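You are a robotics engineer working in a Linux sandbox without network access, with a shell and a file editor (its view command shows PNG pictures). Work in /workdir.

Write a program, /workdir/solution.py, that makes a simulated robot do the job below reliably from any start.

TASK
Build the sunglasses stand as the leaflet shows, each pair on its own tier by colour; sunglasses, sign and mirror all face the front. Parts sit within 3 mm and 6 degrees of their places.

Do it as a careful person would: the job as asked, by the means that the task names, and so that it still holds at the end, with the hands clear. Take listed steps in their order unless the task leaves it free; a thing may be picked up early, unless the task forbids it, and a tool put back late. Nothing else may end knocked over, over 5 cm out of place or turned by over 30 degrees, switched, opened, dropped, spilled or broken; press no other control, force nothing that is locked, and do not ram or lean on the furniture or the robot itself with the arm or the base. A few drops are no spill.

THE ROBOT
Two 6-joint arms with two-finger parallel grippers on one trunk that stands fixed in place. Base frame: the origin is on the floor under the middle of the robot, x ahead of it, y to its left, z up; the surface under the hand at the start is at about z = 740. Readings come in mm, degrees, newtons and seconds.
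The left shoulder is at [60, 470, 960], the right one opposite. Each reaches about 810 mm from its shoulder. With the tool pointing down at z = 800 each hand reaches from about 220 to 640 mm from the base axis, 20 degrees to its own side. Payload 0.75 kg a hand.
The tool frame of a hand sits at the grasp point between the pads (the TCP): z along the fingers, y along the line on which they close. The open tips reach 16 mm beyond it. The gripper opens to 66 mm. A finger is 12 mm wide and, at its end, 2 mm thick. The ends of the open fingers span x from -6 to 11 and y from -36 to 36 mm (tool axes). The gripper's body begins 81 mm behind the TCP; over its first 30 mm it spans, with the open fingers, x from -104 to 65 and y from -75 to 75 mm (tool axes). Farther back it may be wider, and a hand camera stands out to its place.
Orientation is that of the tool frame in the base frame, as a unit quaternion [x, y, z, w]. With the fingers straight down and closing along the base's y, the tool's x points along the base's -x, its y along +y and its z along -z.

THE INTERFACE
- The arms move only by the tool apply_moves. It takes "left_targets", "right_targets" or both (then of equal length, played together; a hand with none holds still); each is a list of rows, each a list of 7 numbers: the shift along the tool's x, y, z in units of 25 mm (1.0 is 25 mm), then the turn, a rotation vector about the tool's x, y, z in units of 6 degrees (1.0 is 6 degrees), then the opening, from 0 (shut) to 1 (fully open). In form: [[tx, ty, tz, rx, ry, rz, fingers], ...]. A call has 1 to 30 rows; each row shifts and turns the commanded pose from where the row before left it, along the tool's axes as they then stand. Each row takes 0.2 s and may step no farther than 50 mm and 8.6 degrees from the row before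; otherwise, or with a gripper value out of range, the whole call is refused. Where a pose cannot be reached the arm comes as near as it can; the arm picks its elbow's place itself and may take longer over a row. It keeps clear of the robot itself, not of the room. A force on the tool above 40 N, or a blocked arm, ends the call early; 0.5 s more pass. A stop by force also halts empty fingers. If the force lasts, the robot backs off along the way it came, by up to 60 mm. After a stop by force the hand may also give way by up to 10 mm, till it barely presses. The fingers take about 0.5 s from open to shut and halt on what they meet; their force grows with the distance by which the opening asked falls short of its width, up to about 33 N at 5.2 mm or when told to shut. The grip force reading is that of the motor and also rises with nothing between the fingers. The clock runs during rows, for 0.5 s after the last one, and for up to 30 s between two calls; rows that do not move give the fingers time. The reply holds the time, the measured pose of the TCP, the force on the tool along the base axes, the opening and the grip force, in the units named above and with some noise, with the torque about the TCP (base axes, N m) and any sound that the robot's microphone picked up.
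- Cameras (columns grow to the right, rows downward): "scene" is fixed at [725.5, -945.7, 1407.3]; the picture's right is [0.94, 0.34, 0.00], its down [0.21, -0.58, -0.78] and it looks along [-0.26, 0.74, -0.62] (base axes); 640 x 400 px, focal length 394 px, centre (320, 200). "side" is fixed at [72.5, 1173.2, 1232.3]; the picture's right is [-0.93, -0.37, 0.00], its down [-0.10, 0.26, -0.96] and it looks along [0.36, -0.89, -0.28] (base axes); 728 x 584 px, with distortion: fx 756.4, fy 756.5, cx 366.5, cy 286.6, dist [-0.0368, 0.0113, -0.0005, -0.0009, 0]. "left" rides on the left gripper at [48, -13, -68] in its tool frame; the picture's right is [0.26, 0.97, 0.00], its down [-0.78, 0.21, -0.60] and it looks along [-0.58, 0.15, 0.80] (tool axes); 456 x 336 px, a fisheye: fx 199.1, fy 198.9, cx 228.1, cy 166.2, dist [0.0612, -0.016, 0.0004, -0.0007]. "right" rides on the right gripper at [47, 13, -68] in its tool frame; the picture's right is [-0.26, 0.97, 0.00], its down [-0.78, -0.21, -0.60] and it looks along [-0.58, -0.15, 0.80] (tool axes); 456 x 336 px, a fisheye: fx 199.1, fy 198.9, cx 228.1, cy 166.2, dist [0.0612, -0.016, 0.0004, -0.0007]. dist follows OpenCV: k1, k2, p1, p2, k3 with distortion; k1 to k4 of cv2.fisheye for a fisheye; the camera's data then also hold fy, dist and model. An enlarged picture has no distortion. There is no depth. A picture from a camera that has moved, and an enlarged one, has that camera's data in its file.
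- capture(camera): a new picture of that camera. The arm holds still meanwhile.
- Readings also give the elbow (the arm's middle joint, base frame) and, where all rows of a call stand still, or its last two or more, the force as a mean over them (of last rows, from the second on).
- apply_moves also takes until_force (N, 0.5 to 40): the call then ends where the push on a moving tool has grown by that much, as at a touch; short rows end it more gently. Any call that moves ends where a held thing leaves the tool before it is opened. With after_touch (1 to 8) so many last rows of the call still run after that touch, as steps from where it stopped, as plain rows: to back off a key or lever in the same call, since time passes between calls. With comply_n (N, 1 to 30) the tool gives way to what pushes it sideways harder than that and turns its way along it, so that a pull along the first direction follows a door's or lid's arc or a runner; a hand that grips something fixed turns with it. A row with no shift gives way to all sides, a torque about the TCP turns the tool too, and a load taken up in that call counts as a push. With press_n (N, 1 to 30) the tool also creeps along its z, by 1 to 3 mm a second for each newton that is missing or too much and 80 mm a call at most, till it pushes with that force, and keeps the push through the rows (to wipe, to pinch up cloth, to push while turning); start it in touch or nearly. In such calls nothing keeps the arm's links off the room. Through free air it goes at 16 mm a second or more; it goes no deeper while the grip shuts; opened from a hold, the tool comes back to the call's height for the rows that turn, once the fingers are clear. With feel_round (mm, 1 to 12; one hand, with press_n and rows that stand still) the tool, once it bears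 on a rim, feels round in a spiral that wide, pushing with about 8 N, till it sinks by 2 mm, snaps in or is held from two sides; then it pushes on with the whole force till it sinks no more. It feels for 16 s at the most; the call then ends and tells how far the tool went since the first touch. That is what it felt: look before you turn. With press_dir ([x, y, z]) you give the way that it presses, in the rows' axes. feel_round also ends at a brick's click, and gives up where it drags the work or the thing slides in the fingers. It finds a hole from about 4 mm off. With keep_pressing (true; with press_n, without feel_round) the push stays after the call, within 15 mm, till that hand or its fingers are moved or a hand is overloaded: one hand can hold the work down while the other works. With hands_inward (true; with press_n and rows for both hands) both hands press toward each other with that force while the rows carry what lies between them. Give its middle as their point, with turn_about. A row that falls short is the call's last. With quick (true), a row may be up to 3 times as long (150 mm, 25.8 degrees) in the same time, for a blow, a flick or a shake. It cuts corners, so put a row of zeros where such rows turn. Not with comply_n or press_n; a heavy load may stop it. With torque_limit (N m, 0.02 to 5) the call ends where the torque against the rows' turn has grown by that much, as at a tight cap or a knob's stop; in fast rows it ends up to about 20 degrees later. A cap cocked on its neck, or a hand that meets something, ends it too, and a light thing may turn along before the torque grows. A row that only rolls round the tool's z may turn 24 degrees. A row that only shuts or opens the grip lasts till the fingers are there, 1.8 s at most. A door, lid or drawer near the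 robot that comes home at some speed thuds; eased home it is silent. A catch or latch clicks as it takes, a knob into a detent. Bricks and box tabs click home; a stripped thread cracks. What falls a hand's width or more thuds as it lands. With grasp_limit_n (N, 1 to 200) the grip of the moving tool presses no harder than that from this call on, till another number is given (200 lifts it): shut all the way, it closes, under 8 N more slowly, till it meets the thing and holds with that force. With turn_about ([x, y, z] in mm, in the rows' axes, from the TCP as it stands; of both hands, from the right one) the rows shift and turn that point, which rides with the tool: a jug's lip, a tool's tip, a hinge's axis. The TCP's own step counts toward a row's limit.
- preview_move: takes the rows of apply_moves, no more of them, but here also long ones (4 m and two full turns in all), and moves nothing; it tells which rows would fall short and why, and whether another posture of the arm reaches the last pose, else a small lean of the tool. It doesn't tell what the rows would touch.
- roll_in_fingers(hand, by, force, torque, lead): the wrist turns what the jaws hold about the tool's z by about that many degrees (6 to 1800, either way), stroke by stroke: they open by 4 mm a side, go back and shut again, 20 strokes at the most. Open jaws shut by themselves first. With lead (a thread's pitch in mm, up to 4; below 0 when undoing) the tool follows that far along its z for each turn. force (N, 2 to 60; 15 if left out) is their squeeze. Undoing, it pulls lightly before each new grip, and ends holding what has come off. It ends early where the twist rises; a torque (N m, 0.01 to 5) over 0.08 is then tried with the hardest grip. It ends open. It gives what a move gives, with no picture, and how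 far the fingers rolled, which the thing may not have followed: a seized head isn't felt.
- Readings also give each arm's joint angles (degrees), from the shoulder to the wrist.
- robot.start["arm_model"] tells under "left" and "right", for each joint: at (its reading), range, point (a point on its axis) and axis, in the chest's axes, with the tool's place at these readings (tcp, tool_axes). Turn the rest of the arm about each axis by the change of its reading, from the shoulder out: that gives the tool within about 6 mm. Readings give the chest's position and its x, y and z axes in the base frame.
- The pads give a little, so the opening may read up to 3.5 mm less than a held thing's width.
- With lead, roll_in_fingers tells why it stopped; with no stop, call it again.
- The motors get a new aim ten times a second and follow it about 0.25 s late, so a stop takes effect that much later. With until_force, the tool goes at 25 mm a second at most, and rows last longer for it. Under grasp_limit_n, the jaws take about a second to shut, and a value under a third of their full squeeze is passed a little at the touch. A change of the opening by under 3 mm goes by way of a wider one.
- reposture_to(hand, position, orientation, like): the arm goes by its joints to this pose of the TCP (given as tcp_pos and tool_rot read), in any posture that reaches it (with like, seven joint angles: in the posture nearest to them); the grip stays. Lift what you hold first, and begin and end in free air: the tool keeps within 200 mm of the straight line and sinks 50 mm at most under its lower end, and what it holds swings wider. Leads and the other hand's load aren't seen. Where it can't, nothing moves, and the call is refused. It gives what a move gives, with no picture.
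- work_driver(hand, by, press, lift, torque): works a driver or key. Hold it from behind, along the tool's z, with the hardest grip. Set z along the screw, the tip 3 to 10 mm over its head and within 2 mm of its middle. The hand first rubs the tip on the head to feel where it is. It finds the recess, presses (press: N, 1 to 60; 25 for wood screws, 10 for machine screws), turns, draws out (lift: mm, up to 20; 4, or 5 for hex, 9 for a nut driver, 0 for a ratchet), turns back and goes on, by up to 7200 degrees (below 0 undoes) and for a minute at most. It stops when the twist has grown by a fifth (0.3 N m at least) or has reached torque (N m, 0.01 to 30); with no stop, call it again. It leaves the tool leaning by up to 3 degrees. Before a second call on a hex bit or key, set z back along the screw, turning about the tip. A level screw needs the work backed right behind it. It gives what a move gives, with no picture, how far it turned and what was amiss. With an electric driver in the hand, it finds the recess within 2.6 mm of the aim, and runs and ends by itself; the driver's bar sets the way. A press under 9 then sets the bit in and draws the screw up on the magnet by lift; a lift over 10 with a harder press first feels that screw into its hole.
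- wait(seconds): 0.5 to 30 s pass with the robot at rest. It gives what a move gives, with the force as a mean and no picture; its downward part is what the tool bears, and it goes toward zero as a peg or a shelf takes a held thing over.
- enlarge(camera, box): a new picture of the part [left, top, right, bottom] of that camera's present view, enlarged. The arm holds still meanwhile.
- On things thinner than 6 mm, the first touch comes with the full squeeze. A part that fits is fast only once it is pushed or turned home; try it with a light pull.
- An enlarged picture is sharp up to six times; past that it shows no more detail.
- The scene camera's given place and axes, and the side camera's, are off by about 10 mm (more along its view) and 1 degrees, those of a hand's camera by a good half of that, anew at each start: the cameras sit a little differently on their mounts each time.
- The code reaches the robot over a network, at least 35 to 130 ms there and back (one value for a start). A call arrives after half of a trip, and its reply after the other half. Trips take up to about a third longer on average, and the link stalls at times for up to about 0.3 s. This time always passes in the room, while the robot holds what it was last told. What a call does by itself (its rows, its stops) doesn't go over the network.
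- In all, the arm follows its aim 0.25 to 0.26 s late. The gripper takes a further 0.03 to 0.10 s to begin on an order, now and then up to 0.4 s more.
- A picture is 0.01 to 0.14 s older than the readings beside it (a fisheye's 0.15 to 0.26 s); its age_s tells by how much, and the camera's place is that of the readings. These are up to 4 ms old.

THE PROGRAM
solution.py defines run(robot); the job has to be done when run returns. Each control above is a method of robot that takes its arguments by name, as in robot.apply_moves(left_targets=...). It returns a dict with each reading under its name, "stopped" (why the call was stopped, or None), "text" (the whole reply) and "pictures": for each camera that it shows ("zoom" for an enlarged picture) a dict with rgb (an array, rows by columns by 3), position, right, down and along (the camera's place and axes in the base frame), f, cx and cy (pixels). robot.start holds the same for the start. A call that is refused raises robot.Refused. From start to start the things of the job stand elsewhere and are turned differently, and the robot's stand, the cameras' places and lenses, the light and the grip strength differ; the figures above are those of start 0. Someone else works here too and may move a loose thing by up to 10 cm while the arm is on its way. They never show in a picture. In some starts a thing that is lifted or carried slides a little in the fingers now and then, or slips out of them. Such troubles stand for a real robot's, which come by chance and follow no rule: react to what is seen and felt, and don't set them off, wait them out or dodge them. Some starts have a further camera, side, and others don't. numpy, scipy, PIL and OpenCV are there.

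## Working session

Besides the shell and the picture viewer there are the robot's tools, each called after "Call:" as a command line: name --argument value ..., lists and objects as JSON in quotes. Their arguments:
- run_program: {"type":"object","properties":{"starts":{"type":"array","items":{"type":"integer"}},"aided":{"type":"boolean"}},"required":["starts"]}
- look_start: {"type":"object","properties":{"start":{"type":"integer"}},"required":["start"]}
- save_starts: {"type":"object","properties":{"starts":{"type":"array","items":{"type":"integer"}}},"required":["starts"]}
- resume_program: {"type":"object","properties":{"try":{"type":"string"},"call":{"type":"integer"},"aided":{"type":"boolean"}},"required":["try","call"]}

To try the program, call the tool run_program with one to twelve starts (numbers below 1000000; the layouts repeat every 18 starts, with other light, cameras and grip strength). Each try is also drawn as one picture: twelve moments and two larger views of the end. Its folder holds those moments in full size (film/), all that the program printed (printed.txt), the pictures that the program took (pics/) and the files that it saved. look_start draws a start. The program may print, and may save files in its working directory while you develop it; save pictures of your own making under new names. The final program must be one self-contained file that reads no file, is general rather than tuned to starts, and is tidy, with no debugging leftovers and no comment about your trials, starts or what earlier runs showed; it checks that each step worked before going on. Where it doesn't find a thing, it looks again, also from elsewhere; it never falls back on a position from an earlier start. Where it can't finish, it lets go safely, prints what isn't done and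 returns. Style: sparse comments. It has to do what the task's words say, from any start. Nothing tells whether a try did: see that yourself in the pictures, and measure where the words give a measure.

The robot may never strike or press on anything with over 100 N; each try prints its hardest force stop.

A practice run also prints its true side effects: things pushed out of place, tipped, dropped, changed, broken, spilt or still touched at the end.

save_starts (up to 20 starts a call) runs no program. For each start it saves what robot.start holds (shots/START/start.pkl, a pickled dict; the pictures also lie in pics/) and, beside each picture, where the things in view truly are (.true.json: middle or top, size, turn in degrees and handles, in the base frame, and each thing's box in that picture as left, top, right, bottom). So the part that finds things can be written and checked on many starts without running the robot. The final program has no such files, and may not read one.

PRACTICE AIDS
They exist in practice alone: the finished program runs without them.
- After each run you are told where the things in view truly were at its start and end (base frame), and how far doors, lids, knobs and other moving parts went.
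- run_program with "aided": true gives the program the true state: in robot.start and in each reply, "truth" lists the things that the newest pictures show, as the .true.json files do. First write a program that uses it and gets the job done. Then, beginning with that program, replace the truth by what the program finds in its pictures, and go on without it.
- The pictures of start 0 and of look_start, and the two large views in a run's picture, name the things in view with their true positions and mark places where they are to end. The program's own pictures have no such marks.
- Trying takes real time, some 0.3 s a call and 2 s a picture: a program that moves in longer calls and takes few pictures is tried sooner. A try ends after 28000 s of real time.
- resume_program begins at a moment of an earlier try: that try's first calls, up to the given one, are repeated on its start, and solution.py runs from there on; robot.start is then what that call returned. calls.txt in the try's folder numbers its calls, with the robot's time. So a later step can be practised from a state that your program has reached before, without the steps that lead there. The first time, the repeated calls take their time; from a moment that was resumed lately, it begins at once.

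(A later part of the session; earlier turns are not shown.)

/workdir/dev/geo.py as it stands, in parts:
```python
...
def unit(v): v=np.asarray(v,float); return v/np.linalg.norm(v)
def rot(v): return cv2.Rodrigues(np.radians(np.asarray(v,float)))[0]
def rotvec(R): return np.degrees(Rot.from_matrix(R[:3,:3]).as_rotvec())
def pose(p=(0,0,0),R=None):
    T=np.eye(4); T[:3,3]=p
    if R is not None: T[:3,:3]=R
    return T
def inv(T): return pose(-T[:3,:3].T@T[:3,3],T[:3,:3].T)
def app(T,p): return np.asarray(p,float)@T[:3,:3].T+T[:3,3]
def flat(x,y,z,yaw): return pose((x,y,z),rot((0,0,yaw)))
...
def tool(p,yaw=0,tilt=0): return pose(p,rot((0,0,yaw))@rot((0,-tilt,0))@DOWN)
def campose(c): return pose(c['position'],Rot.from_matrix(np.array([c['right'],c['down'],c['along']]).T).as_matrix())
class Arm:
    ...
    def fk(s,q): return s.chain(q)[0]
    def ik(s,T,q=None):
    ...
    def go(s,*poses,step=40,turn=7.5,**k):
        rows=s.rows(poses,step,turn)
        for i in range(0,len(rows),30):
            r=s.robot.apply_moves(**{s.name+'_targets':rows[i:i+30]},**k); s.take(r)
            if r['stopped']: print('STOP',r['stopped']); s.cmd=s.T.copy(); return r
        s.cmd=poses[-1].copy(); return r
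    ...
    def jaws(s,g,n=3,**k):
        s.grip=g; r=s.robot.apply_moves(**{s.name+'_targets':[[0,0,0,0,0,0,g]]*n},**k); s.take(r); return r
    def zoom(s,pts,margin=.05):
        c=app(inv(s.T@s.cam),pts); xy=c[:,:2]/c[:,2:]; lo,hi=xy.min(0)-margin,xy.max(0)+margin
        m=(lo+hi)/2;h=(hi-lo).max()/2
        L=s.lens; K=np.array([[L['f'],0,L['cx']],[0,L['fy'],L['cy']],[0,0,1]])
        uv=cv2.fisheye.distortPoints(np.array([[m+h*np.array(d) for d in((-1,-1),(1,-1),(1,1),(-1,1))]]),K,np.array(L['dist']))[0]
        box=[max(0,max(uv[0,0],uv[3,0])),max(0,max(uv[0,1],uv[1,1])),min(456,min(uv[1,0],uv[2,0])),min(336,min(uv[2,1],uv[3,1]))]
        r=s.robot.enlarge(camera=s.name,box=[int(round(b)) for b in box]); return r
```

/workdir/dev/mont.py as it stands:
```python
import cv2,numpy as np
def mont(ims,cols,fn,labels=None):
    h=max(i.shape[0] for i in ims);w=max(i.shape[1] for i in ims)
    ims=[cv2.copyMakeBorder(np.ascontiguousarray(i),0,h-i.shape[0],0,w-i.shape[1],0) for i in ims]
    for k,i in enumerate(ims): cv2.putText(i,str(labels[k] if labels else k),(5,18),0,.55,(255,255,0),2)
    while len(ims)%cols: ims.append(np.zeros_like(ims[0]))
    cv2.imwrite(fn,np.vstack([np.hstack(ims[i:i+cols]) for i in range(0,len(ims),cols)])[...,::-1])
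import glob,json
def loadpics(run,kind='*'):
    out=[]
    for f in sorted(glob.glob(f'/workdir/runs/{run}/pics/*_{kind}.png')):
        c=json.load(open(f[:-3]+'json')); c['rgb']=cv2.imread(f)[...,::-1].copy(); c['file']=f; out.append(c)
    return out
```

View /workdir/v/z.png

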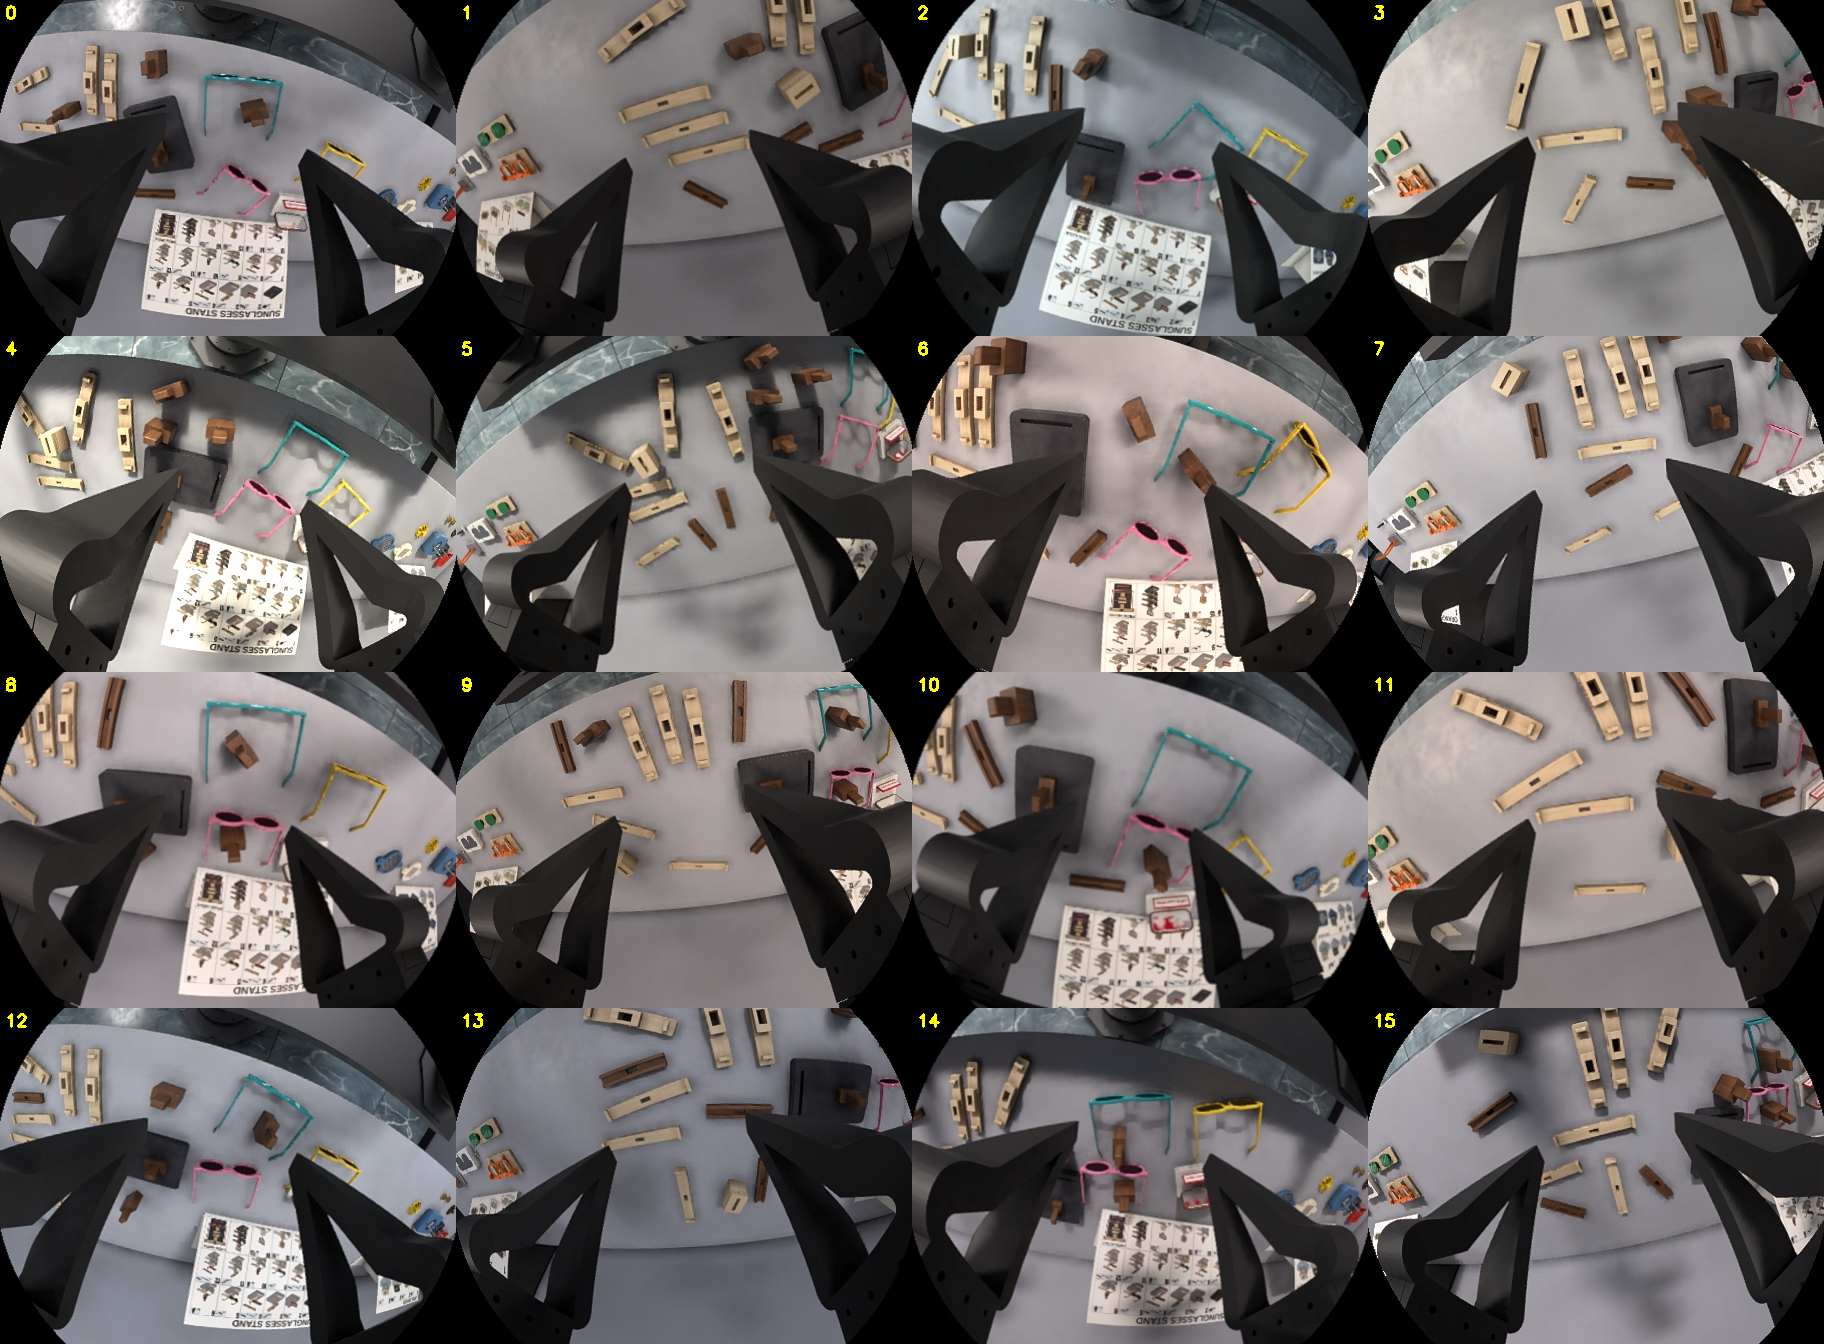

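```bash
cd /workdir/dev; rm vis0.py; cat > vis.py <<'E'
from geo import *
X, Y, Z = np.eye(3)
OAK, WALNUT, BLACK, YELLOW, TEAL, PINK, RED, WHITE, ANY = range(9)
RNG = np.random.default_rng(0)


class Shape:
    """Edge samples (point, direction, two face normals, rounding, tint, weight) and solid boxes."""

    def __init__(self):
        self.edges, self.boxes = [], []

    def line(self, a, b, n1, n2, r, tint, weight=1.0, gap=2.0):
        a, b = np.array(a, float), np.array(b, float)
        length = np.linalg.norm(b - a)
        n = max(1, round(length / gap)) if not FIX else FIX.pop(0)
        COUNTS.append(n)
        for t in (np.arange(n) + 0.5) / n:
            self.edges.append([*(a + t * (b - a)), *((b - a) / length), *n1, *n2, r, tint, weight])
        return self

    def block(self, x, y, z0, z1, sx, sy, corner, top, tint, foot=None):
        self.boxes.append([x, y, (z0 + z1) / 2, sx / 2, sy / 2, (z1 - z0) / 2, corner, top, tint])
        c, m, foot = np.array([x, y, 0.0]), max(corner, top) + 0.5, top if foot is None else foot
        for n, t, h, w in ((X, Y, sx, sy), (-X, Y, sx, sy), (Y, X, sy, sx), (-Y, X, sy, sx)):
            for z, up, r in ((z1 - top, Z, top), (z0 + foot, -Z, foot)):
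                o = c + n * (h / 2 - r) + Z * z
                self.line(o - t * (w / 2 - m), o + t * (w / 2 - m), n, up, r, tint)
        for i, j in ((1, 1), (1, -1), (-1, 1), (-1, -1)):
            o = c + [i * (sx / 2 - corner), j * (sy / 2 - corner), 0]
            self.line(o + Z * (z0 + foot + 0.5), o + Z * (z1 - top - 0.5), i * X, j * Y, corner, tint)
        return self

    def hole(self, x, y, z, sx, sy, tint):
        for n, t, h, w in ((X, Y, sx, sy), (-X, Y, sx, sy), (Y, X, sy, sx), (-Y, X, sy, sx)):
            o = np.array([x, y, z]) + n * h / 2
            self.line(o - t * (w / 2 - 0.5), o + t * (w / 2 - 0.5), Z, -n, 0, tint, -1.0, 1.2)
        return self

    def done(self, prune=True):
        E, self.boxes = np.array(self.edges), np.array(self.boxes)
        if prune:
            corner = E[:, :3] + (E[:, 6:9] + E[:, 9:12]) * E[:, 12:13]
            a, b = (self.holds(corner + s * 0.6 * (E[:, 6:9] - E[:, 9:12])) for s in (1, -1))
            out = self.holds(corner + 0.6 * (E[:, 6:9] + E[:, 9:12]))
            foot = out & b & ~a & (E[:, 11] < 0)
            E[foot, :3], E[foot, 9:12], E[foot, 12], E[foot, 14] = corner[foot], Z, 0, 0.3
            self.keep = foot | ~(a | b | out) | (E[:, 14] < 0)
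            E = E[self.keep]
        self.edges = E
        return self

    def holds(self, p):
        return (abs(p[:, None] - self.boxes[:, :3]) < self.boxes[:, 3:6]).all(2).any(1)


FIX, COUNTS = [], []


def hidden(points, eye, boxes, grow=0.0):
    """Which points are cut off from the eye by the boxes, all in the boxes' frame."""
    half = boxes[:, 3:6] + grow if grow else boxes[:, 3:6] - 0.25 - 0.3 * boxes[:, [6, 6, 7]]
    d = eye - points
    k = (1 / np.where(abs(d) < 1e-9, 1e-9, d))[:, None]
    mid, span = (boxes[:, :3] - points[:, None]) * k, abs(half * k)
    near, far = (mid - span).max(2), (mid + span).min(2)
    return ((near < far) & (far > 0.004) & (near < 1)).any(1)


def ramp(x, a, b):
    return np.clip((x - a) / (b - a), 0, 1)


class Picture:
    def __init__(self, shot, white=None):
        self.shot, self.rgb = shot, shot["rgb"]
        self.size = np.array(self.rgb.shape[1::-1])
        self.f = np.array([shot["f"], shot.get("fy", shot["f"])])
        self.c = np.array([shot["cx"], shot["cy"]]) + OFF
        self.dist = shot["dist"] if shot.get("model") == "fisheye" else None
        log = np.log(cv2.GaussianBlur(self.rgb.astype(np.float32), (0, 0), 0.7) + 12)
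        light, a, b = log.mean(2), log[..., 0] - log[..., 1], log[..., 1] - log[..., 2]
        grey = (np.hypot(a, b) < 0.2) & (light > 4.4) & (light < 5.5)
        if white is None:
            white = [np.median(v[grey]) for v in (light, a, b)]
        self.white = white
        light, a, b = light - white[0], a - white[1], b - white[2]
        self.colour = np.dstack([light, 2.0 * a, 1.6 * b])
        warm = ramp(a + b, 0.13, 0.26) * ramp(b, 0.0, 0.08) * ramp(b - a, 0.65, 0.4)
        red = (a / (abs(b) + 0.02))
        plain = ramp(np.hypot(a, b), 0.22, 0.12)
        self.tints = np.dstack([
            warm * ramp(red, 1.05, 0.8),
            warm * ramp(red, 0.7, 0.95),
            plain * ramp(light, -0.15, -0.6),
            ramp(b - a, 0.35, 0.6) * ramp(b, 0.4, 0.6),
            ramp(a, -0.2, -0.45),
            ramp(a, 0.2, 0.35) * ramp(b, -0.05, -0.15) * ramp(a, 1.2, 0.9),
            ramp(a, 0.6, 0.9) * ramp(b, 0.25, 0.1),
            plain * ramp(light, -0.3, 0.1),
            np.ones_like(a)]).astype(np.float32)

    def project(self, p):
        if self.dist is None:
            return p[..., :2] / np.maximum(p[..., 2:], 1.0) * self.f + self.c
        r = np.maximum(np.hypot(p[..., 0], p[..., 1]), 1e-9)
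        t = np.arctan2(r, p[..., 2])
        t = t * np.polyval([*self.dist[::-1], 1], t * t)
        return p[..., :2] * (t / r)[..., None] * self.f + self.c

    def inside(self, uv, margin=3):
        ok = ((uv > margin) & (uv < self.size - 1 - margin)).all(-1)
        return ok if self.dist is None else ok & (np.linalg.norm((uv - self.c) / self.f, axis=-1) < 1.12)

    def at(self, layer, uv):
        uv = uv.astype(np.float32)
        return cv2.remap(layer, uv[..., 0], uv[..., 1], cv2.INTER_LINEAR, borderMode=cv2.BORDER_REPLICATE)


OFF = -0.5


def outline(shape, eye):
    """The points at which a shape's edges show from the eye: point, direction, outward side, is-contour, row."""
    E = shape.edges
    ray = eye - E[:, :3]
    ray /= np.linalg.norm(ray, axis=1)[:, None]
    n1, n2 = E[:, 6:9], E[:, 9:12]
    f1, f2 = (ray * n1).sum(1), (ray * n2).sum(1)
    contour = (f1 > 0) != (f2 > 0)
    side = np.cross(E[:, 3:6], ray)
    side /= np.linalg.norm(side, axis=1)[:, None] + 1e-9
    side *= np.sign((side * (n1 + n2)).sum(1))[:, None]
    p = E[:, :3] + E[:, 12:13] * np.where(contour[:, None], side, (n1 + n2) * 0.707)
    crease = (np.minimum(f1, f2) > 0.08) & (E[:, 12] < 2.2)
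    return p, side, contour, (contour & (abs(E[:, 14]) > 0.5)) | crease


class Trace:
    """Edge evidence across the visible edges of one shape in one picture."""

    def __init__(self, pic, shape, T, screens, reach, most=500):
        eye = inv(T)[:3, 3]
        p, side, contour, ok = outline(shape, eye)
        cam = app(T, p)
        uv = pic.project(cam)
        rows = np.flatnonzero(ok & pic.inside(uv) & (cam[:, 2] > 15))
        rows = rows[~hidden(p[rows], eye, shape.boxes)]
        for boxes, S, grow in screens:
            S = inv(S)
            rows = rows[~hidden(app(S, cam[rows]), S[:3, 3], boxes, grow)]
        along = pic.project(app(T, p[rows] + shape.edges[rows, 3:6])) - uv[rows]
        length = np.linalg.norm(along, axis=1)
        clear = length > 0.25 * pic.f[0] / np.linalg.norm(cam[rows], axis=1)
        rows, along = rows[clear], (along / (length[:, None] + 1e-9))[clear]
        if len(rows) > most:
            pick = np.linspace(0, len(rows) - 1, most).astype(int)
            rows, along = rows[pick], along[pick]
        self.n, self.pic, self.reach, self.rows = len(rows), pic, reach, rows
        self.p, self.uv, self.contour = p[rows], uv[rows], contour[rows]
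        if not self.n:
            return
        E = shape.edges[rows]
        normal = along[:, ::-1] * [1, -1]
        out = pic.project(app(T, self.p + side[rows])) - self.uv
        self.normal = normal * np.where((out * normal).sum(1) < 0, -1, 1)[:, None]
        steps = np.arange(-reach - 3, reach + 4)
        grid = self.uv[:, None] + steps[:, None] * self.normal[:, None]
        a, b, c = (pic.at(pic.colour, grid + k * along[:, None]) for k in (-1.5, 0, 1.5))
        mean = (a + b + c) / 3
        across = np.linalg.norm(mean[:, 4:-2] - mean[:, 2:-4], axis=2)
        self.raw = across
        across = np.maximum(across - 0.8 * np.linalg.norm(a - c, axis=2)[:, 3:-3], 0)
        tint = np.zeros(grid.shape[:2], np.float32)
        for k in np.unique(E[:, 13]).astype(int):
            tint[E[:, 13] == k] = pic.at(np.ascontiguousarray(pic.tints[..., k]), grid[E[:, 13] == k])
        inner, outer = np.maximum(tint[:, :-6], tint[:, 1:-5]), tint[:, 6:]
        rim = (self.contour & (E[:, 14] > 0.5))[:, None]
        fits = np.where(rim, inner * (1 - 0.45 * outer * (E[:, 13:14] != ANY)), np.maximum(inner, outer))
        self.weight = abs(E[:, 14]) * np.where(self.contour | (E[:, 14] < 0), 1, 0.5)
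        self.strength = across / (across + 0.1) * (0.12 + 0.88 * fits) * pic.inside(grid[:, 3:-3], 1)
        peak = (self.raw[:, 1:-1] >= self.raw[:, :-2]) & (self.raw[:, 1:-1] > self.raw[:, 2:])
        curve = np.minimum(self.raw[:, :-2] - 2 * self.raw[:, 1:-1] + self.raw[:, 2:], -1e-6)
        spot = steps[4:-4] + 0.5 * (self.raw[:, :-2] - self.raw[:, 2:]) / curve
        value = self.strength[:, 1:-1] * peak
        best = np.argsort(-value, axis=1)[:, :5]
        self.spot, self.value = np.take_along_axis(spot * peak, best, 1), np.take_along_axis(value, best, 1)

    def shift(self, T):
        return ((self.pic.project(app(T, self.p)) - self.uv) * self.normal).sum(1)

    def match(self, shift, sigma):
        """Residual to the likeliest edge for each sample, and its weight."""
        gap = self.spot - shift[..., None]
        w = self.value ** 2 * np.exp(-0.5 * (gap / sigma) ** 2)
        total = w.sum(-1)
        return (w * gap).sum(-1) / (total + 1e-9), self.weight * total / (total + 0.08)

    def score(self, shift, sigma=1.0):
        near = self.value * np.exp(-0.5 * ((self.spot - shift[..., None]) / sigma) ** 2)
        return near.max(-1) @ self.weight


def nudge(x):
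    return pose(x[:3], rot(x[3:]))


def twist(T):
    return np.r_[T[:3, 3], rotvec(T)]


def fit(pic, shape, T, spread, screens=(), reach=None, tries=1500):
    """Fit a shape's pose in the camera frame, starting at T. The columns of spread are the
    standard deviations of its freedoms (mm and degrees, in the shape's frame)."""
    prior, x, k = T, np.zeros(spread.shape[1]), spread.shape[1]
    at = lambda v: prior @ nudge(spread @ v)
    first = Trace(pic, shape, T, screens, 2, 60)
    if first.n < 8:
        return None
    slope = lambda tr, v: np.array([tr.shift(at(v + d)) - tr.shift(at(v)) for d in 0.01 * np.eye(k)]).T * 100
    if reach is None:
        reach = int(np.clip(2.5 * np.percentile(np.linalg.norm(slope(first, x), axis=1), 75), 5, 70))

    def settle(tr, v, sigmas):
        J, s0 = slope(tr, v), tr.shift(at(v))
        d = np.zeros(k)
        for sigma in sigmas:
            r, w = tr.match(s0 + J @ d, sigma)
            H = (J.T * w) @ J * 0.2 / sigma ** 2 + np.eye(k)
            d = d + np.linalg.solve(H, (J.T * w) @ r * 0.2 / sigma ** 2 - (v + d))
        return v + d, H, tr.score(s0 + J @ d)

    starts = [x]
    if reach > 6:
        tr = Trace(pic, shape, T, screens, reach, 220)
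        J, blur = slope(tr, x), max(1.5, reach / 12)
        grid = np.arange(-reach, reach + 1)
        table = (tr.value[:, None] * np.exp(-0.5 * ((tr.spot[:, None] - grid[:, None]) / blur) ** 2)).max(2)
        table = np.pad(table * tr.weight[:, None], ((0, 0), (1, 1))).astype(np.float32)
        cloud = RNG.normal(size=(tries, k)) * RNG.uniform(0.3, 1.3, (tries, 1))
        for jitter in (0.3, 0.12, 0):
            index = np.clip(np.rint(cloud @ J.T).astype(int) + reach + 1, 0, 2 * reach + 2)
            value = table[np.arange(tr.n), index].sum(1) - 0.004 * tr.n * (cloud ** 2).sum(1)
            cloud = cloud[np.argsort(-value)]
            if jitter:
                cloud = np.repeat(cloud[:tries // 15], 15, 0)
                cloud = cloud + jitter * RNG.normal(size=cloud.shape) * (np.arange(len(cloud)) % 15 > 0)[:, None]
        for v in cloud[:300]:
            if len(starts) < 5 and all(np.sqrt(np.mean((J @ (v - s)) ** 2)) > 1.5 * blur for s in starts[1:]):
                starts.append(v)
    best = None
    for v in starts:
        tr = Trace(pic, shape, at(v), screens, 10, 220)
        if tr.n >= 8:
            v, _, value = settle(tr, v, (4, 3, 2, 2, 1.5, 1, 1))
            value = value / tr.weight.sum() * min(1, tr.n / 30) - 0.004 * v @ v
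            if best is None or value > best[0]:
                best = value, v
    if best is None:
        return None
    x = best[1]
    for sigmas in ((2, 1.5, 1, 1), (1, 0.8, 0.8, 0.8)):
        tr = Trace(pic, shape, at(x), screens, 6)
        if tr.n < 8:
            return None
        x, H, value = settle(tr, x, sigmas)
    return Fit(at(x), spread @ np.linalg.inv(H) @ spread.T, value / tr.weight.sum(), tr, np.sqrt(x @ x))


class Fit:
    def __init__(self, T, cov, score, trace, strain):
        self.T, self.cov, self.score, self.trace, self.strain = T, cov, score, trace, strain


def adjoint(T):
    """Carries small motions (mm, degrees) from the frame T to the frame it is given in."""
    R = T[:3, :3]
    return np.block([[R, np.cross(T[:3, 3], R.T).T * np.pi / 180], [np.zeros((3, 3)), R]])
E
cat > par.py <<'E'
from vis import *
P=dict(tb=10,tl=6,tr=.8,hx=19,hy=9, gb=10,gw=6.5,gr=.8, bb=12,bc=4,br=.5,bo=48,bhx=13,bhy=25,bt=67,btx=18,bty=8,bth=9,btr=1.2,boc=3,
 pb=58,pc=2.5,tx=12,ty=24,tc=1.5,pr=.3, cx=52,cy=36,cz=56,cc=4,sx=38,sy=6, lb=24,lc=8,ly=20,lh=40,lsy=-74,lsx=82,lsw=5,lr=.5)
def shapes(p,prune=True):
    class o: pass
    o.__dict__; g=type('g',(),p)
    S={}
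    s=Shape().block(0,0,0,g.tb,166,24,g.tr,g.tr,OAK).hole(0,0,g.tb,g.hx,g.hy,OAK)
    for i in(-1,1): s.block(i*(83-g.tl/2),0,g.tb,17,g.tl,24,g.tr,g.tr,OAK)
    S['temple bar']=s.done(prune)
    s=Shape().block(0,0,0,g.gb,120,24,g.gr,g.gr,WALNUT).hole(0,0,g.gb,g.hx,g.hy,WALNUT)
    for i in(-1,1): s.block(0,i*(12-g.gw/2),g.gb,15,120,g.gw,g.gr,g.gr,WALNUT)
    S['grooved bar']=s.done(prune)
    s=Shape().block(0,0,0,g.bb,28,158,g.bc,g.br,OAK).block(0,0,g.bb,24,28,g.bo,g.boc,g.br,OAK).hole(0,0,24,g.bhx,g.bhy,OAK)
    for i in(-1,1): s.block(0,i*g.bt,g.bb,g.bb+g.bth,g.btx,g.bty,g.btr,g.btr,OAK)
    S['tier beam']=s.done(prune)
    S['stand post']=Shape().block(0,0,0,g.pb,24,48,g.pc,g.pr,WALNUT).block(0,0,g.pb,92,g.tx,g.ty,g.tc,g.tc,WALNUT).done(prune)
    S['cap']=Shape().block(0,0,0,g.cz,g.cx,g.cy,g.cc,g.br,OAK).hole(0,0,g.cz,g.sx,g.sy,OAK).done(prune)
    S['stand plinth']=Shape().block(0,0,0,g.lb,120,172,g.lc,g.lr,BLACK).hole(0,g.lsy,g.lb,g.lsx,g.lsw,ANY).block(0,g.ly,g.lb,g.lh,24,48,g.pc,g.pr,WALNUT).block(0,g.ly,g.lh,74,g.tx,g.ty,g.tc,g.tc,WALNUT).done(prune)
    return S
def draw(im,pic,shape,T,screens=(),col=(255,0,0),k=1):
    tr=Trace(pic,shape,T,screens,3,3000)
    for (u,v),c in zip(tr.uv,tr.contour): cv2.circle(im,(int(round(((u+.5)*k-.5)*8)),int(round(((v+.5)*k-.5)*8))),6,col if c else (0,255,255),-1,cv2.LINE_AA,3)
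E
cat > t1.py <<'E'
from par import *;from mont import *;import pickle,time
S=shapes(P)
th=json.load(open('/workdir/shots/0/pics/000_scene.true.json'))['things']
W=[(t['name'],flat(*t['centre'][:2],740,t['yaw'])) for t in th if t['name'] in S]+[('cap',flat(378,-525,740,-20))]
L=loadpics('004_start0','zoom')[:23]
white=Picture(loadpics('004_start0','right')[0]).white;print(white)
tg=[(555,-509)]*4+[(480,-278)]*4+[(299,-452)]*4+[(378,-525)]*3+[(311,-253)]*4+[(432,-114)]*4
ims=[];out=[]
for l,g in zip(L,tg):
    pic=Picture(l,white); C=campose(l); n,T=min(W,key=lambda w:np.linalg.norm(w[1][:2,3]-g))
    T0=inv(C)@T; sp=adjoint(inv(T0))@np.diag([7,7,7,3,3,3.])
    if n=='cap': sp=np.c_[sp,[8,0,0,0,0,0],[0,8,0,0,0,0],[0,0,0,0,0,10]]
    t=time.time();f=fit(pic,S[n],T0,sp,tries=6000)
    im=l['rgb'].copy(); draw(im,pic,S[n],T0,col=(0,0,255)) if 0 else 0; draw(im,pic,S[n],f.T); ims.append(im)
    Ct=T@inv(f.T); print(n,round(f.score,2),np.round(Ct[:3,3]-C[:3,3],1),np.round(rotvec(Ct@inv(C)),1),round(time.time()-t,2)); out.append((n,f.T,T))
pickle.dump(out,open('t1.pkl','wb'))
mont([cv2.resize(i,None,fx=.7,fy=.7,interpolation=cv2.INTER_AREA) for i in ims],6,'/workdir/v/z.png')
E
python3 t1.py
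```

```text
[np.float32(5.117335), np.float32(0.0052924156), np.float32(-0.034111023)]
temple bar 0.66 [-5.1  1.4 -3.1] [-3.  -1.7  0.4] 0.06
temple bar 0.57 [ 3.2  6.9 -3.4] [-2.9  3.2  1.9] 0.05
temple bar 0.59 [ 3.   5.8 -0.2] [-1.6 -0.8  2.2] 0.04
temple bar 0.57 [ 3.3  7.  -1.4] [-1.6  1.9  4.2] 0.05
grooved bar 0.77 [ 2.2 -0.3 -3.7] [-1.9 -0.8  0.1] 0.04
grooved bar 0.55 [ 0.2  7.6 -4.6] [-3.6  0.8  1.6] 0.05
grooved bar 0.61 [-0.4  5.6  1.6] [-0.2 -3.2  1.8] 0.05
grooved bar 0.59 [ 1.7 10.2 -1.4] [1.5 1.  2.1] 0.05
tier beam 0.53 [-0.4 -1.9 -1.3] [-2.4 -0.8  1.6] 0.05
tier beam 0.38 [ 0.5 -1.6 -0.1] [-1.4  0.5  2.4] 0.04
tier beam 0.47 [ 1.4  6.  -0.6] [-1.1 -3.5  2.7] 0.06
tier beam 0.42 [-2.4  0.9 -2.3] [-2.5  0.8  1.8] 0.05
cap 0.03 [-0.2 -1.2 -0.9] [-0.1  0.1  2.3] 0.03
cap 0.01 [-0.1  0.   2.2] [-0.6  0.   0.2] 0.05
cap 0.16 [-16.2 -17.    1.8] [ 0.8  0.3 21.5] 0.05
stand post 0.68 [ -2.6 -10.2  -2.4] [ 2.1 -3.1  1.5] 0.02
stand post 0.44 [ 1.9  4.6 -3. ] [-2.4 -1.   3.3] 0.04
stand post 0.37 [2.3 3.3 1.3] [ 1.3 -2.6  3.7] 0.05
stand post 0.4 [ 0.8 10.8  4.9] [-5.7  1.1  4.1] 0.04
stand plinth 0.48 [ 7.8  0.2 -6.1] [-2.1 -0.7 -0.6] 0.05
stand plinth 0.41 [12.5 -0.3 -6.4] [-0.2  1.3  3.6] 0.05
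stand plinth 0.51 [5.7 2.8 0.3] [ 0.7 -1.9  2.4] 0.05
stand plinth 0.42 [ 4.   4.7 -4.9] [-3.8 -1.4  1. ] 0.05
```

View /workdir/v/z.png

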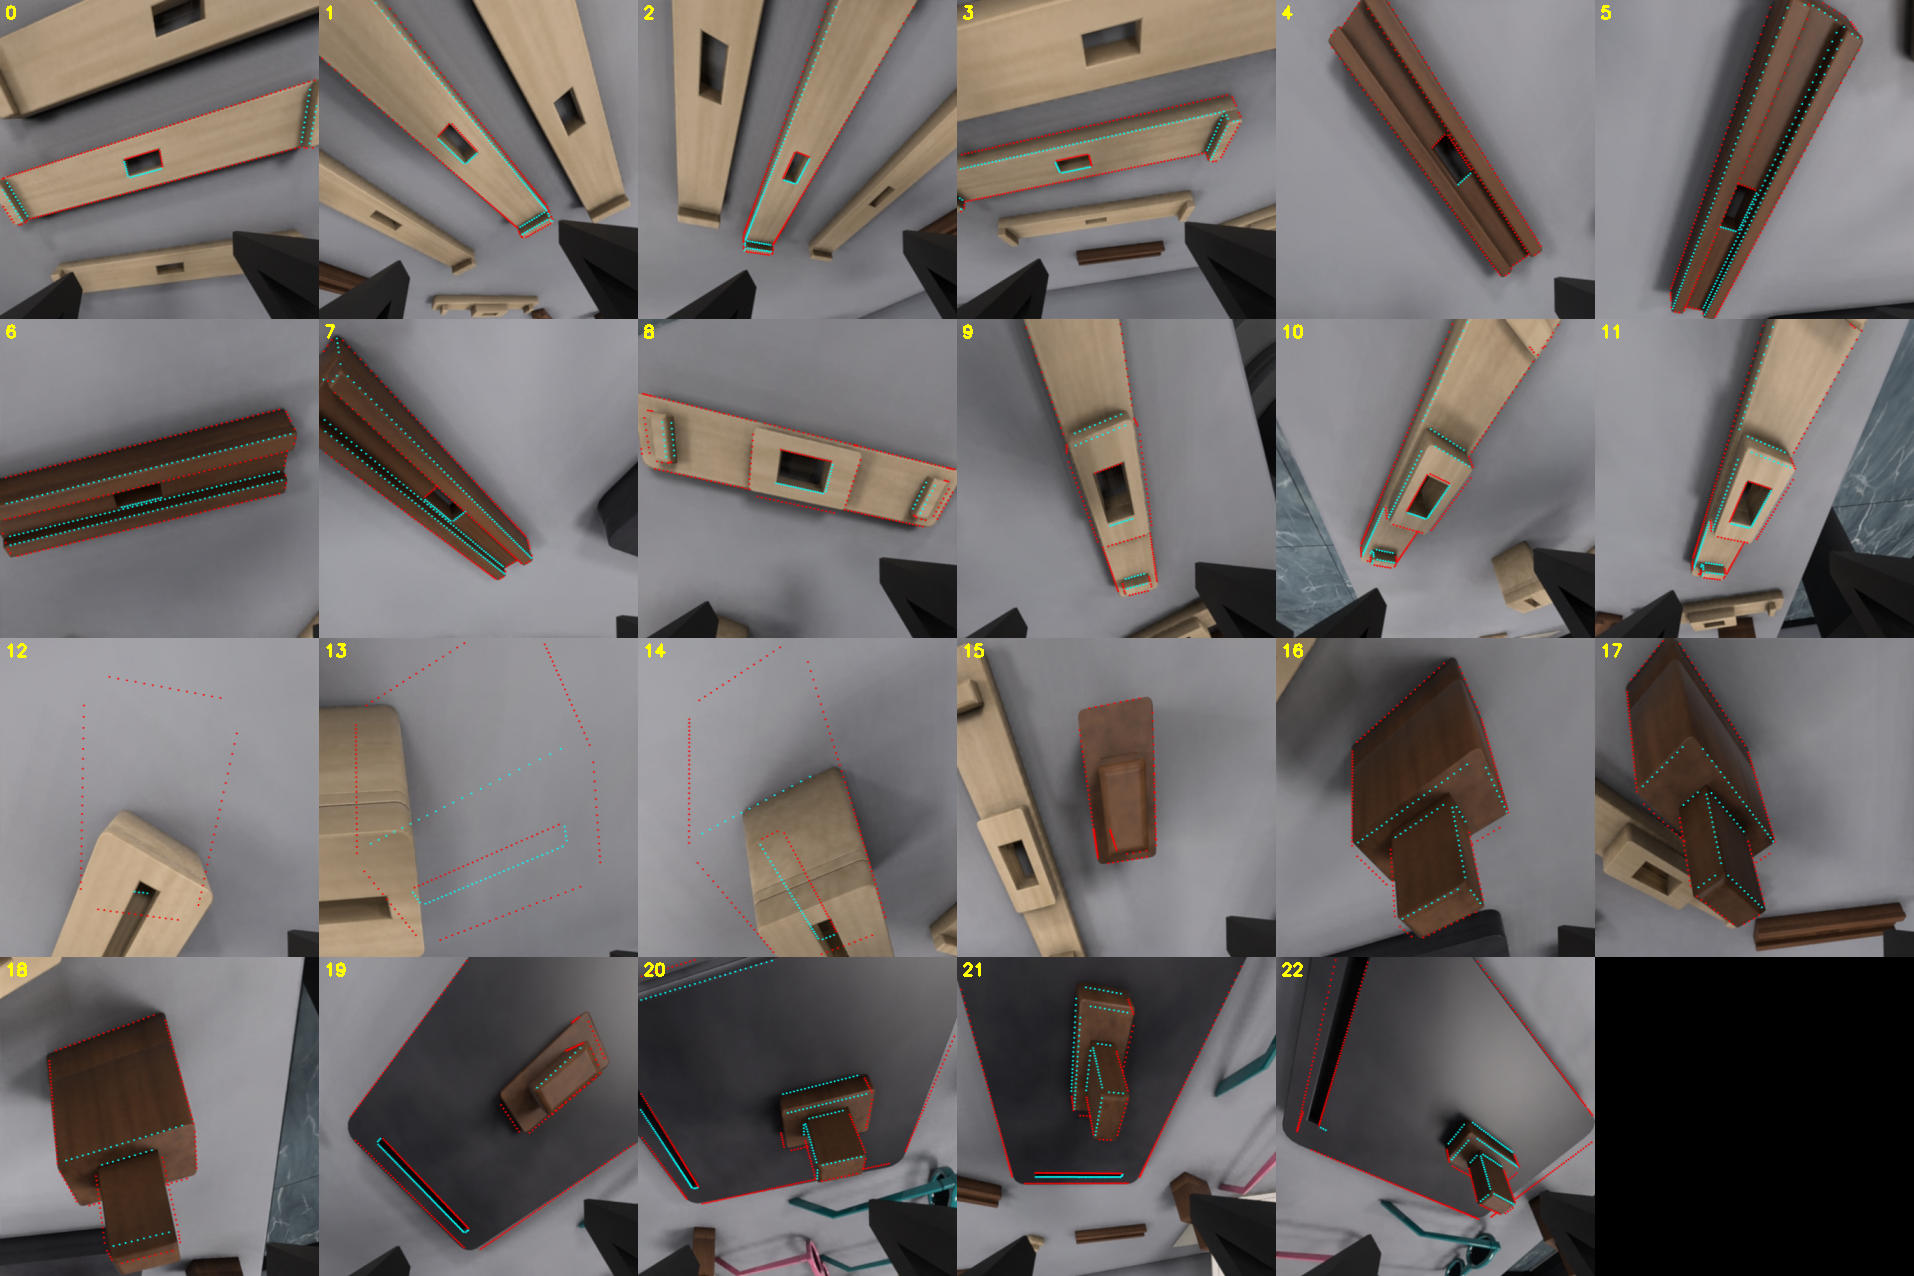

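```bash
cd /workdir; python3 - <<'E'
import re
s=open('dev/geo.py').read()
s=s.replace("r=s.robot.enlarge(camera=s.name,box=[int(round(b)) for b in box]); return r","box=np.clip(np.rint(box),0,[400,280,456,336]); box[2:]=np.maximum(box[2:],box[:2]+40)\n        r=s.robot.enlarge(camera=s.name,box=[int(b) for b in box]); return r")
s=s.replace("            if r['stopped']:","            if 'short' in r['text']: print('SHORT',[l for l in r['text'].split('\\n') if 'short' in l])\n            if r['stopped']:")
open('dev/geo.py','w').write(s)
E
cat > solution.py <<'E'
import sys,pickle,time; sys.path.insert(0,'/workdir/dev')
from geo import *
def run(robot):
    t0=time.time()
    R,L=Arm(robot,'right'),Arm(robot,'left'); log=[]
    first=abs(robot.start['left_tcp_pos'][1]+1.9)<.2
    def note(a,name,r,kind,**k):
        log.append(dict(name=name,arm=a.name,q=a.q,T=a.T,cmd=a.cmd,pic=r['pictures'][kind],width=a.width,force=a.force,**k))
    def seed(a,T):
        p=T[:3,3]-a.pts[1]; w=np.degrees(np.arctan2(p[1],p[0]))*a.ax[0][2]
        return np.array([w,10,80,0,70,0])
    def reach(a,T,floor=905):
        q=a.ik(T,seed(a,T))
        if q is None or q[4]<8: return False
        U=T.copy(); U[2,3]=max(U[2,3],floor); qu=a.ik(U,q)
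        if qu is None: return False
        V=a.cmd.copy(); V[2,3]=max(V[2,3],floor); qv=a.ik(V)
        n=int(max(1,np.ceil(abs(qu-qv).max()/10)))
        path=[a.fk(qv+(qu-qv)*i/n) for i in range(n+1)]
        if min(p[2,3] for p in path)<868: return False
        a.go(*path,T); return True
    def look(a,name,c,rad,yaw,tilt,dist,zmin):
        c=np.array(c,float); T=tool((0,0,0),yaw,tilt); d=T[:3,:3]@unit([-0.12,0,1])
        T[:3,3]=c-d*dist-T[:3,:3]@a.cam[:3,3]
        if T[2,3]<zmin: T[:3,3]-=d*(zmin-T[2,3])/-d[2]
        if not reach(a,T): print('no',name,yaw,tilt); return
        note(a,name,a.zoom(c+rad*np.array([[1,0,0],[-1,0,0],[0,1,0],[0,-1,0],[0,0,1],[0,0,-1]]),.2),'zoom')
    reach(L,tool((300,400,950),-20))
    for a in (R,L):
        for g in (0,.2,.4,.7,1):
            a.jaws(g,4); note(a,'fingers',robot.enlarge(camera=a.name,box=[120,60,336,276]),'zoom'); note(a,'fingers',robot.capture(camera=a.name),a.name)
    if first:
        for y,t in((0,0),(60,30),(-50,30),(20,35),(100,20)): look(R,'cap',(392,-553,768),35,y,t,130,830)
        reach(R,tool((350,-400,950),0))
        for nm,c in(('yellow',(360,268,765)),('teal',(370,68,765)),('pink',(510,112,765))):
            for y,t in((-30,10),(0,45),(-70,40),(-20,55),(-100,30),(25,50)): look(L,nm,c,75,y,t,150,870)
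        for y,t in((-20,0),(0,45),(-60,40),(40,40),(-90,25),(90,20),(0,65)): look(L,'holder',(527,310,780),50,y,t,150,860)
        reach(L,tool((330,230,1000),-90,60))
        for g in (1,0):
            for yaw in (0,45,90,-90):
                R.grip=g; reach(R,tool((330,-50,930),yaw))
                note(L,'gripper',L.zoom(R.T[:3,3]+np.array([[0,0,-20],[0,0,200],[110,0,80],[-110,0,80]]),.1),'zoom',other=R.T,ow=R.width)
        R.grip=1; reach(R,tool((350,-400,950),0)); reach(L,tool((300,400,950),-20))
    rng=np.random.default_rng(1)
    for a,lo,hi,n in((R,(280,-520,880),(600,-50,1080),45),(L,(280,-50,880),(480,300,1080),25)):
        k=0
        while k<n:
            T=tool(rng.uniform(lo,hi),rng.uniform(-50,120) if a is R else rng.uniform(-130,0),rng.uniform(-10,35))
            if reach(a,T,880): k+=1; note(a,'any',robot.capture(camera=a.name),a.name)
        reach(a,tool((300,-450 if a is R else 450,950),0))
    pickle.dump(dict(log=log,start=robot.start),open('log.pkl','wb')); print(time.time()-t0,time.ctime(t0))
E
```

```text
(no output)
```

Call:
run_program --starts '[0,18,36]' --aided true

```text
start 0: the program ran to its end; ended at 432 s after 242 calls; force stops 0; side effects: none; picture: runs/006_start0/film.png
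truly, at the start (base frame, mm): stand plinth middle [432.0, -114.0, 777.0], turned 70.0 degrees; tier beam middle [685.0, -315.0, 752.0], turned -149.0 degrees; grooved bar middle [727.0, -490.0, 747.0], turned -98.0 degrees; temple bar middle [511.0, -484.0, 748.0], turned -90.0 degrees; show sunglasses middle [337.0, 263.0, 762.0], turned -73.0 degrees; stand post middle [311.0, -253.0, 786.0], turned 85.0 degrees; tier beam middle [334.0, -310.0, 752.0], turned -89.0 degrees; grooved bar middle [480.0, -278.0, 747.0], turned 46.0 degrees; temple bar middle [555.0, -509.0, 748.0], turned 90.0 degrees; show sunglasses middle [348.0, 71.0, 761.0], turned -99.0 degrees; stand post middle [287.0, -41.0, 786.0], turned -117.0 degrees; tier beam middle [299.0, -452.0, 752.0], turned 156.0 degrees; grooved bar middle [678.0, -131.0, 747.0], turned 77.0 degrees; temple bar middle [623.0, -507.0, 748.0], turned -94.0 degrees; show sunglasses middle [490.0, 115.0, 763.0], turned -97.0 degrees; stand post middle [586.0, -17.0, 786.0], turned 136.0 degrees
truly, at the end (base frame, mm): stand plinth middle [432.0, -114.0, 777.0], turned 70.0 degrees; tier beam middle [685.0, -315.0, 752.0], turned -149.0 degrees; grooved bar middle [727.0, -490.0, 747.0], turned -98.0 degrees; temple bar middle [511.0, -484.0, 748.0], turned -90.0 degrees; show sunglasses middle [337.0, 263.0, 762.0], turned -73.0 degrees; stand post middle [311.0, -253.0, 786.0], turned 85.0 degrees; tier beam middle [334.0, -310.0, 752.0], turned -89.0 degrees; grooved bar middle [480.0, -278.0, 747.0], turned 46.0 degrees; temple bar middle [555.0, -509.0, 748.0], turned 90.0 degrees; show sunglasses middle [348.0, 71.0, 761.0], turned -99.0 degrees; stand post middle [287.0, -41.0, 786.0], turned -117.0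 degrees; tier beam middle [299.0, -452.0, 752.0], turned 156.0 degrees; grooved bar middle [678.0, -131.0, 747.0], turned 77.0 degrees; temple bar middle [623.0, -507.0, 748.0], turned -94.0 degrees; show sunglasses middle [490.0, 115.0, 763.0], turned -97.0 degrees; stand post middle [586.0, -17.0, 786.0], turned 136.0 degrees
no yellow -70 40
no yellow 25 50
no teal -70 40
no teal -100 30
no pink -70 40
no pink -100 30
no holder -60 40
410.66581082344055 Tue Dec 22 08:14:48 2026

start 18: the program ran to its end; ended at 287 s after 174 calls; force stops 0; side effects: none; picture: runs/006_start18/film.png
truly, at the start (base frame, mm): stand plinth middle [432.0, -114.0, 777.0], turned 70.0 degrees; tier beam middle [685.0, -315.0, 752.0], turned -149.0 degrees; grooved bar middle [727.0, -490.0, 747.0], turned -98.0 degrees; temple bar middle [511.0, -484.0, 748.0], turned -90.0 degrees; show sunglasses middle [337.0, 263.0, 762.0], turned -73.0 degrees; stand post middle [311.0, -253.0, 786.0], turned 85.0 degrees; tier beam middle [334.0, -310.0, 752.0], turned -89.0 degrees; grooved bar middle [480.0, -278.0, 747.0], turned 46.0 degrees; temple bar middle [555.0, -509.0, 748.0], turned 90.0 degrees; show sunglasses middle [348.0, 71.0, 761.0], turned -99.0 degrees; stand post middle [287.0, -41.0, 786.0], turned -117.0 degrees; tier beam middle [299.0, -452.0, 752.0], turned 156.0 degrees; grooved bar middle [678.0, -131.0, 747.0], turned 77.0 degrees; temple bar middle [623.0, -507.0, 748.0], turned -94.0 degrees; show sunglasses middle [490.0, 115.0, 763.0], turned -97.0 degrees; stand post middle [586.0, -17.0, 786.0], turned 136.0 degrees
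truly, at the end (base frame, mm): stand plinth middle [432.0, -114.0, 777.0], turned 70.0 degrees; tier beam middle [685.0, -315.0, 752.0], turned -149.0 degrees; grooved bar middle [727.0, -490.0, 747.0], turned -98.0 degrees; temple bar middle [511.0, -484.0, 748.0], turned -90.0 degrees; show sunglasses middle [337.0, 263.0, 762.0], turned -73.0 degrees; stand post middle [311.0, -253.0, 786.0], turned 85.0 degrees; tier beam middle [334.0, -310.0, 752.0], turned -89.0 degrees; grooved bar middle [480.0, -278.0, 747.0], turned 46.0 degrees; temple bar middle [555.0, -509.0, 748.0], turned 90.0 degrees; show sunglasses middle [348.0, 71.0, 761.0], turned -99.0 degrees; stand post middle [287.0, -41.0, 786.0], turned -117.0 degrees; tier beam middle [299.0, -452.0, 752.0], turned 156.0 degrees; grooved bar middle [678.0, -131.0, 747.0], turned 77.0 degrees; temple bar middle [623.0, -507.0, 748.0], turned -94.0 degrees; show sunglasses middle [490.0, 115.0, 763.0], turned -97.0 degrees; stand post middle [586.0, -17.0, 786.0], turned 136.0 degrees
292.00904417037964 Tue Dec 22 08:14:49 2026

start 36: the program ran to its end; ended at 288 s after 174 calls; force stops 0; side effects: none; picture: runs/006_start36/film.png
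truly, at the start (base frame, mm): stand plinth middle [432.0, -114.0, 777.0], turned 70.0 degrees; tier beam middle [685.0, -315.0, 752.0], turned -149.0 degrees; grooved bar middle [727.0, -490.0, 747.0], turned -98.0 degrees; temple bar middle [511.0, -484.0, 748.0], turned -90.0 degrees; show sunglasses middle [337.0, 263.0, 762.0], turned -73.0 degrees; stand post middle [311.0, -253.0, 786.0], turned 85.0 degrees; tier beam middle [334.0, -310.0, 752.0], turned -89.0 degrees; grooved bar middle [480.0, -278.0, 747.0], turned 46.0 degrees; temple bar middle [555.0, -509.0, 748.0], turned 90.0 degrees; show sunglasses middle [348.0, 71.0, 761.0], turned -99.0 degrees; stand post middle [287.0, -41.0, 786.0], turned -117.0 degrees; tier beam middle [299.0, -452.0, 752.0], turned 156.0 degrees; grooved bar middle [678.0, -131.0, 747.0], turned 77.0 degrees; temple bar middle [623.0, -507.0, 748.0], turned -94.0 degrees; show sunglasses middle [490.0, 115.0, 763.0], turned -97.0 degrees; stand post middle [586.0, -17.0, 786.0], turned 136.0 degrees
truly, at the end (base frame, mm): stand plinth middle [432.0, -114.0, 777.0], turned 70.0 degrees; tier beam middle [685.0, -315.0, 752.0], turned -149.0 degrees; grooved bar middle [727.0, -490.0, 747.0], turned -98.0 degrees; temple bar middle [511.0, -484.0, 748.0], turned -90.0 degrees; show sunglasses middle [337.0, 263.0, 762.0], turned -73.0 degrees; stand post middle [311.0, -253.0, 786.0], turned 85.0 degrees; tier beam middle [334.0, -310.0, 752.0], turned -89.0 degrees; grooved bar middle [480.0, -278.0, 747.0], turned 46.0 degrees; temple bar middle [555.0, -509.0, 748.0], turned 90.0 degrees; show sunglasses middle [348.0, 71.0, 761.0], turned -99.0 degrees; stand post middle [287.0, -41.0, 786.0], turned -117.0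 degrees; tier beam middle [299.0, -452.0, 752.0], turned 156.0 degrees; grooved bar middle [678.0, -131.0, 747.0], turned 77.0 degrees; temple bar middle [623.0, -507.0, 748.0], turned -94.0 degrees; show sunglasses middle [490.0, 115.0, 763.0], turned -97.0 degrees; stand post middle [586.0, -17.0, 786.0], turned 136.0 degrees
293.9709837436676 Tue Dec 22 08:14:49 2026
```

```bash
cd /workdir
python3 -c "
import sys;sys.path.insert(0,'dev')
from mont import *;import pickle
L=pickle.load(open('runs/006_start0/log.pkl','rb'))['log'];print([(i,l['name']) for i,l in enumerate(L) if l['name']!='any'])
mont([l['pic']['rgb'] for l in L if l['name']=='gripper'],4,'v/m0.png')
mont([l['pic']['rgb'] for l in L[:10:2]+L[10:20:4]]+[l['pic']['rgb'] for l in L if l['name']=='holder'],5,'v/m1.png')
"
```

```text
[(0, 'fingers'), (1, 'fingers'), (2, 'fingers'), (3, 'fingers'), (4, 'fingers'), (5, 'fingers'), (6, 'fingers'), (7, 'fingers'), (8, 'fingers'), (9, 'fingers'), (10, 'fingers'), (11, 'fingers'), (12, 'fingers'), (13, 'fingers'), (14, 'fingers'), (15, 'fingers'), (16, 'fingers'), (17, 'fingers'), (18, 'fingers'), (19, 'fingers'), (20, 'cap'), (21, 'cap'), (22, 'cap'), (23, 'cap'), (24, 'cap'), (25, 'yellow'), (26, 'yellow'), (27, 'yellow'), (28, 'yellow'), (29, 'teal'), (30, 'teal'), (31, 'teal'), (32, 'teal'), (33, 'pink'), (34, 'pink'), (35, 'pink'), (36, 'pink'), (37, 'holder'), (38, 'holder'), (39, 'holder'), (40, 'holder'), (41, 'holder'), (42, 'holder'), (43, 'gripper'), (44, 'gripper'), (45, 'gripper'), (46, 'gripper'), (47, 'gripper'), (48, 'gripper'), (49, 'gripper'), (50, 'gripper')]
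```

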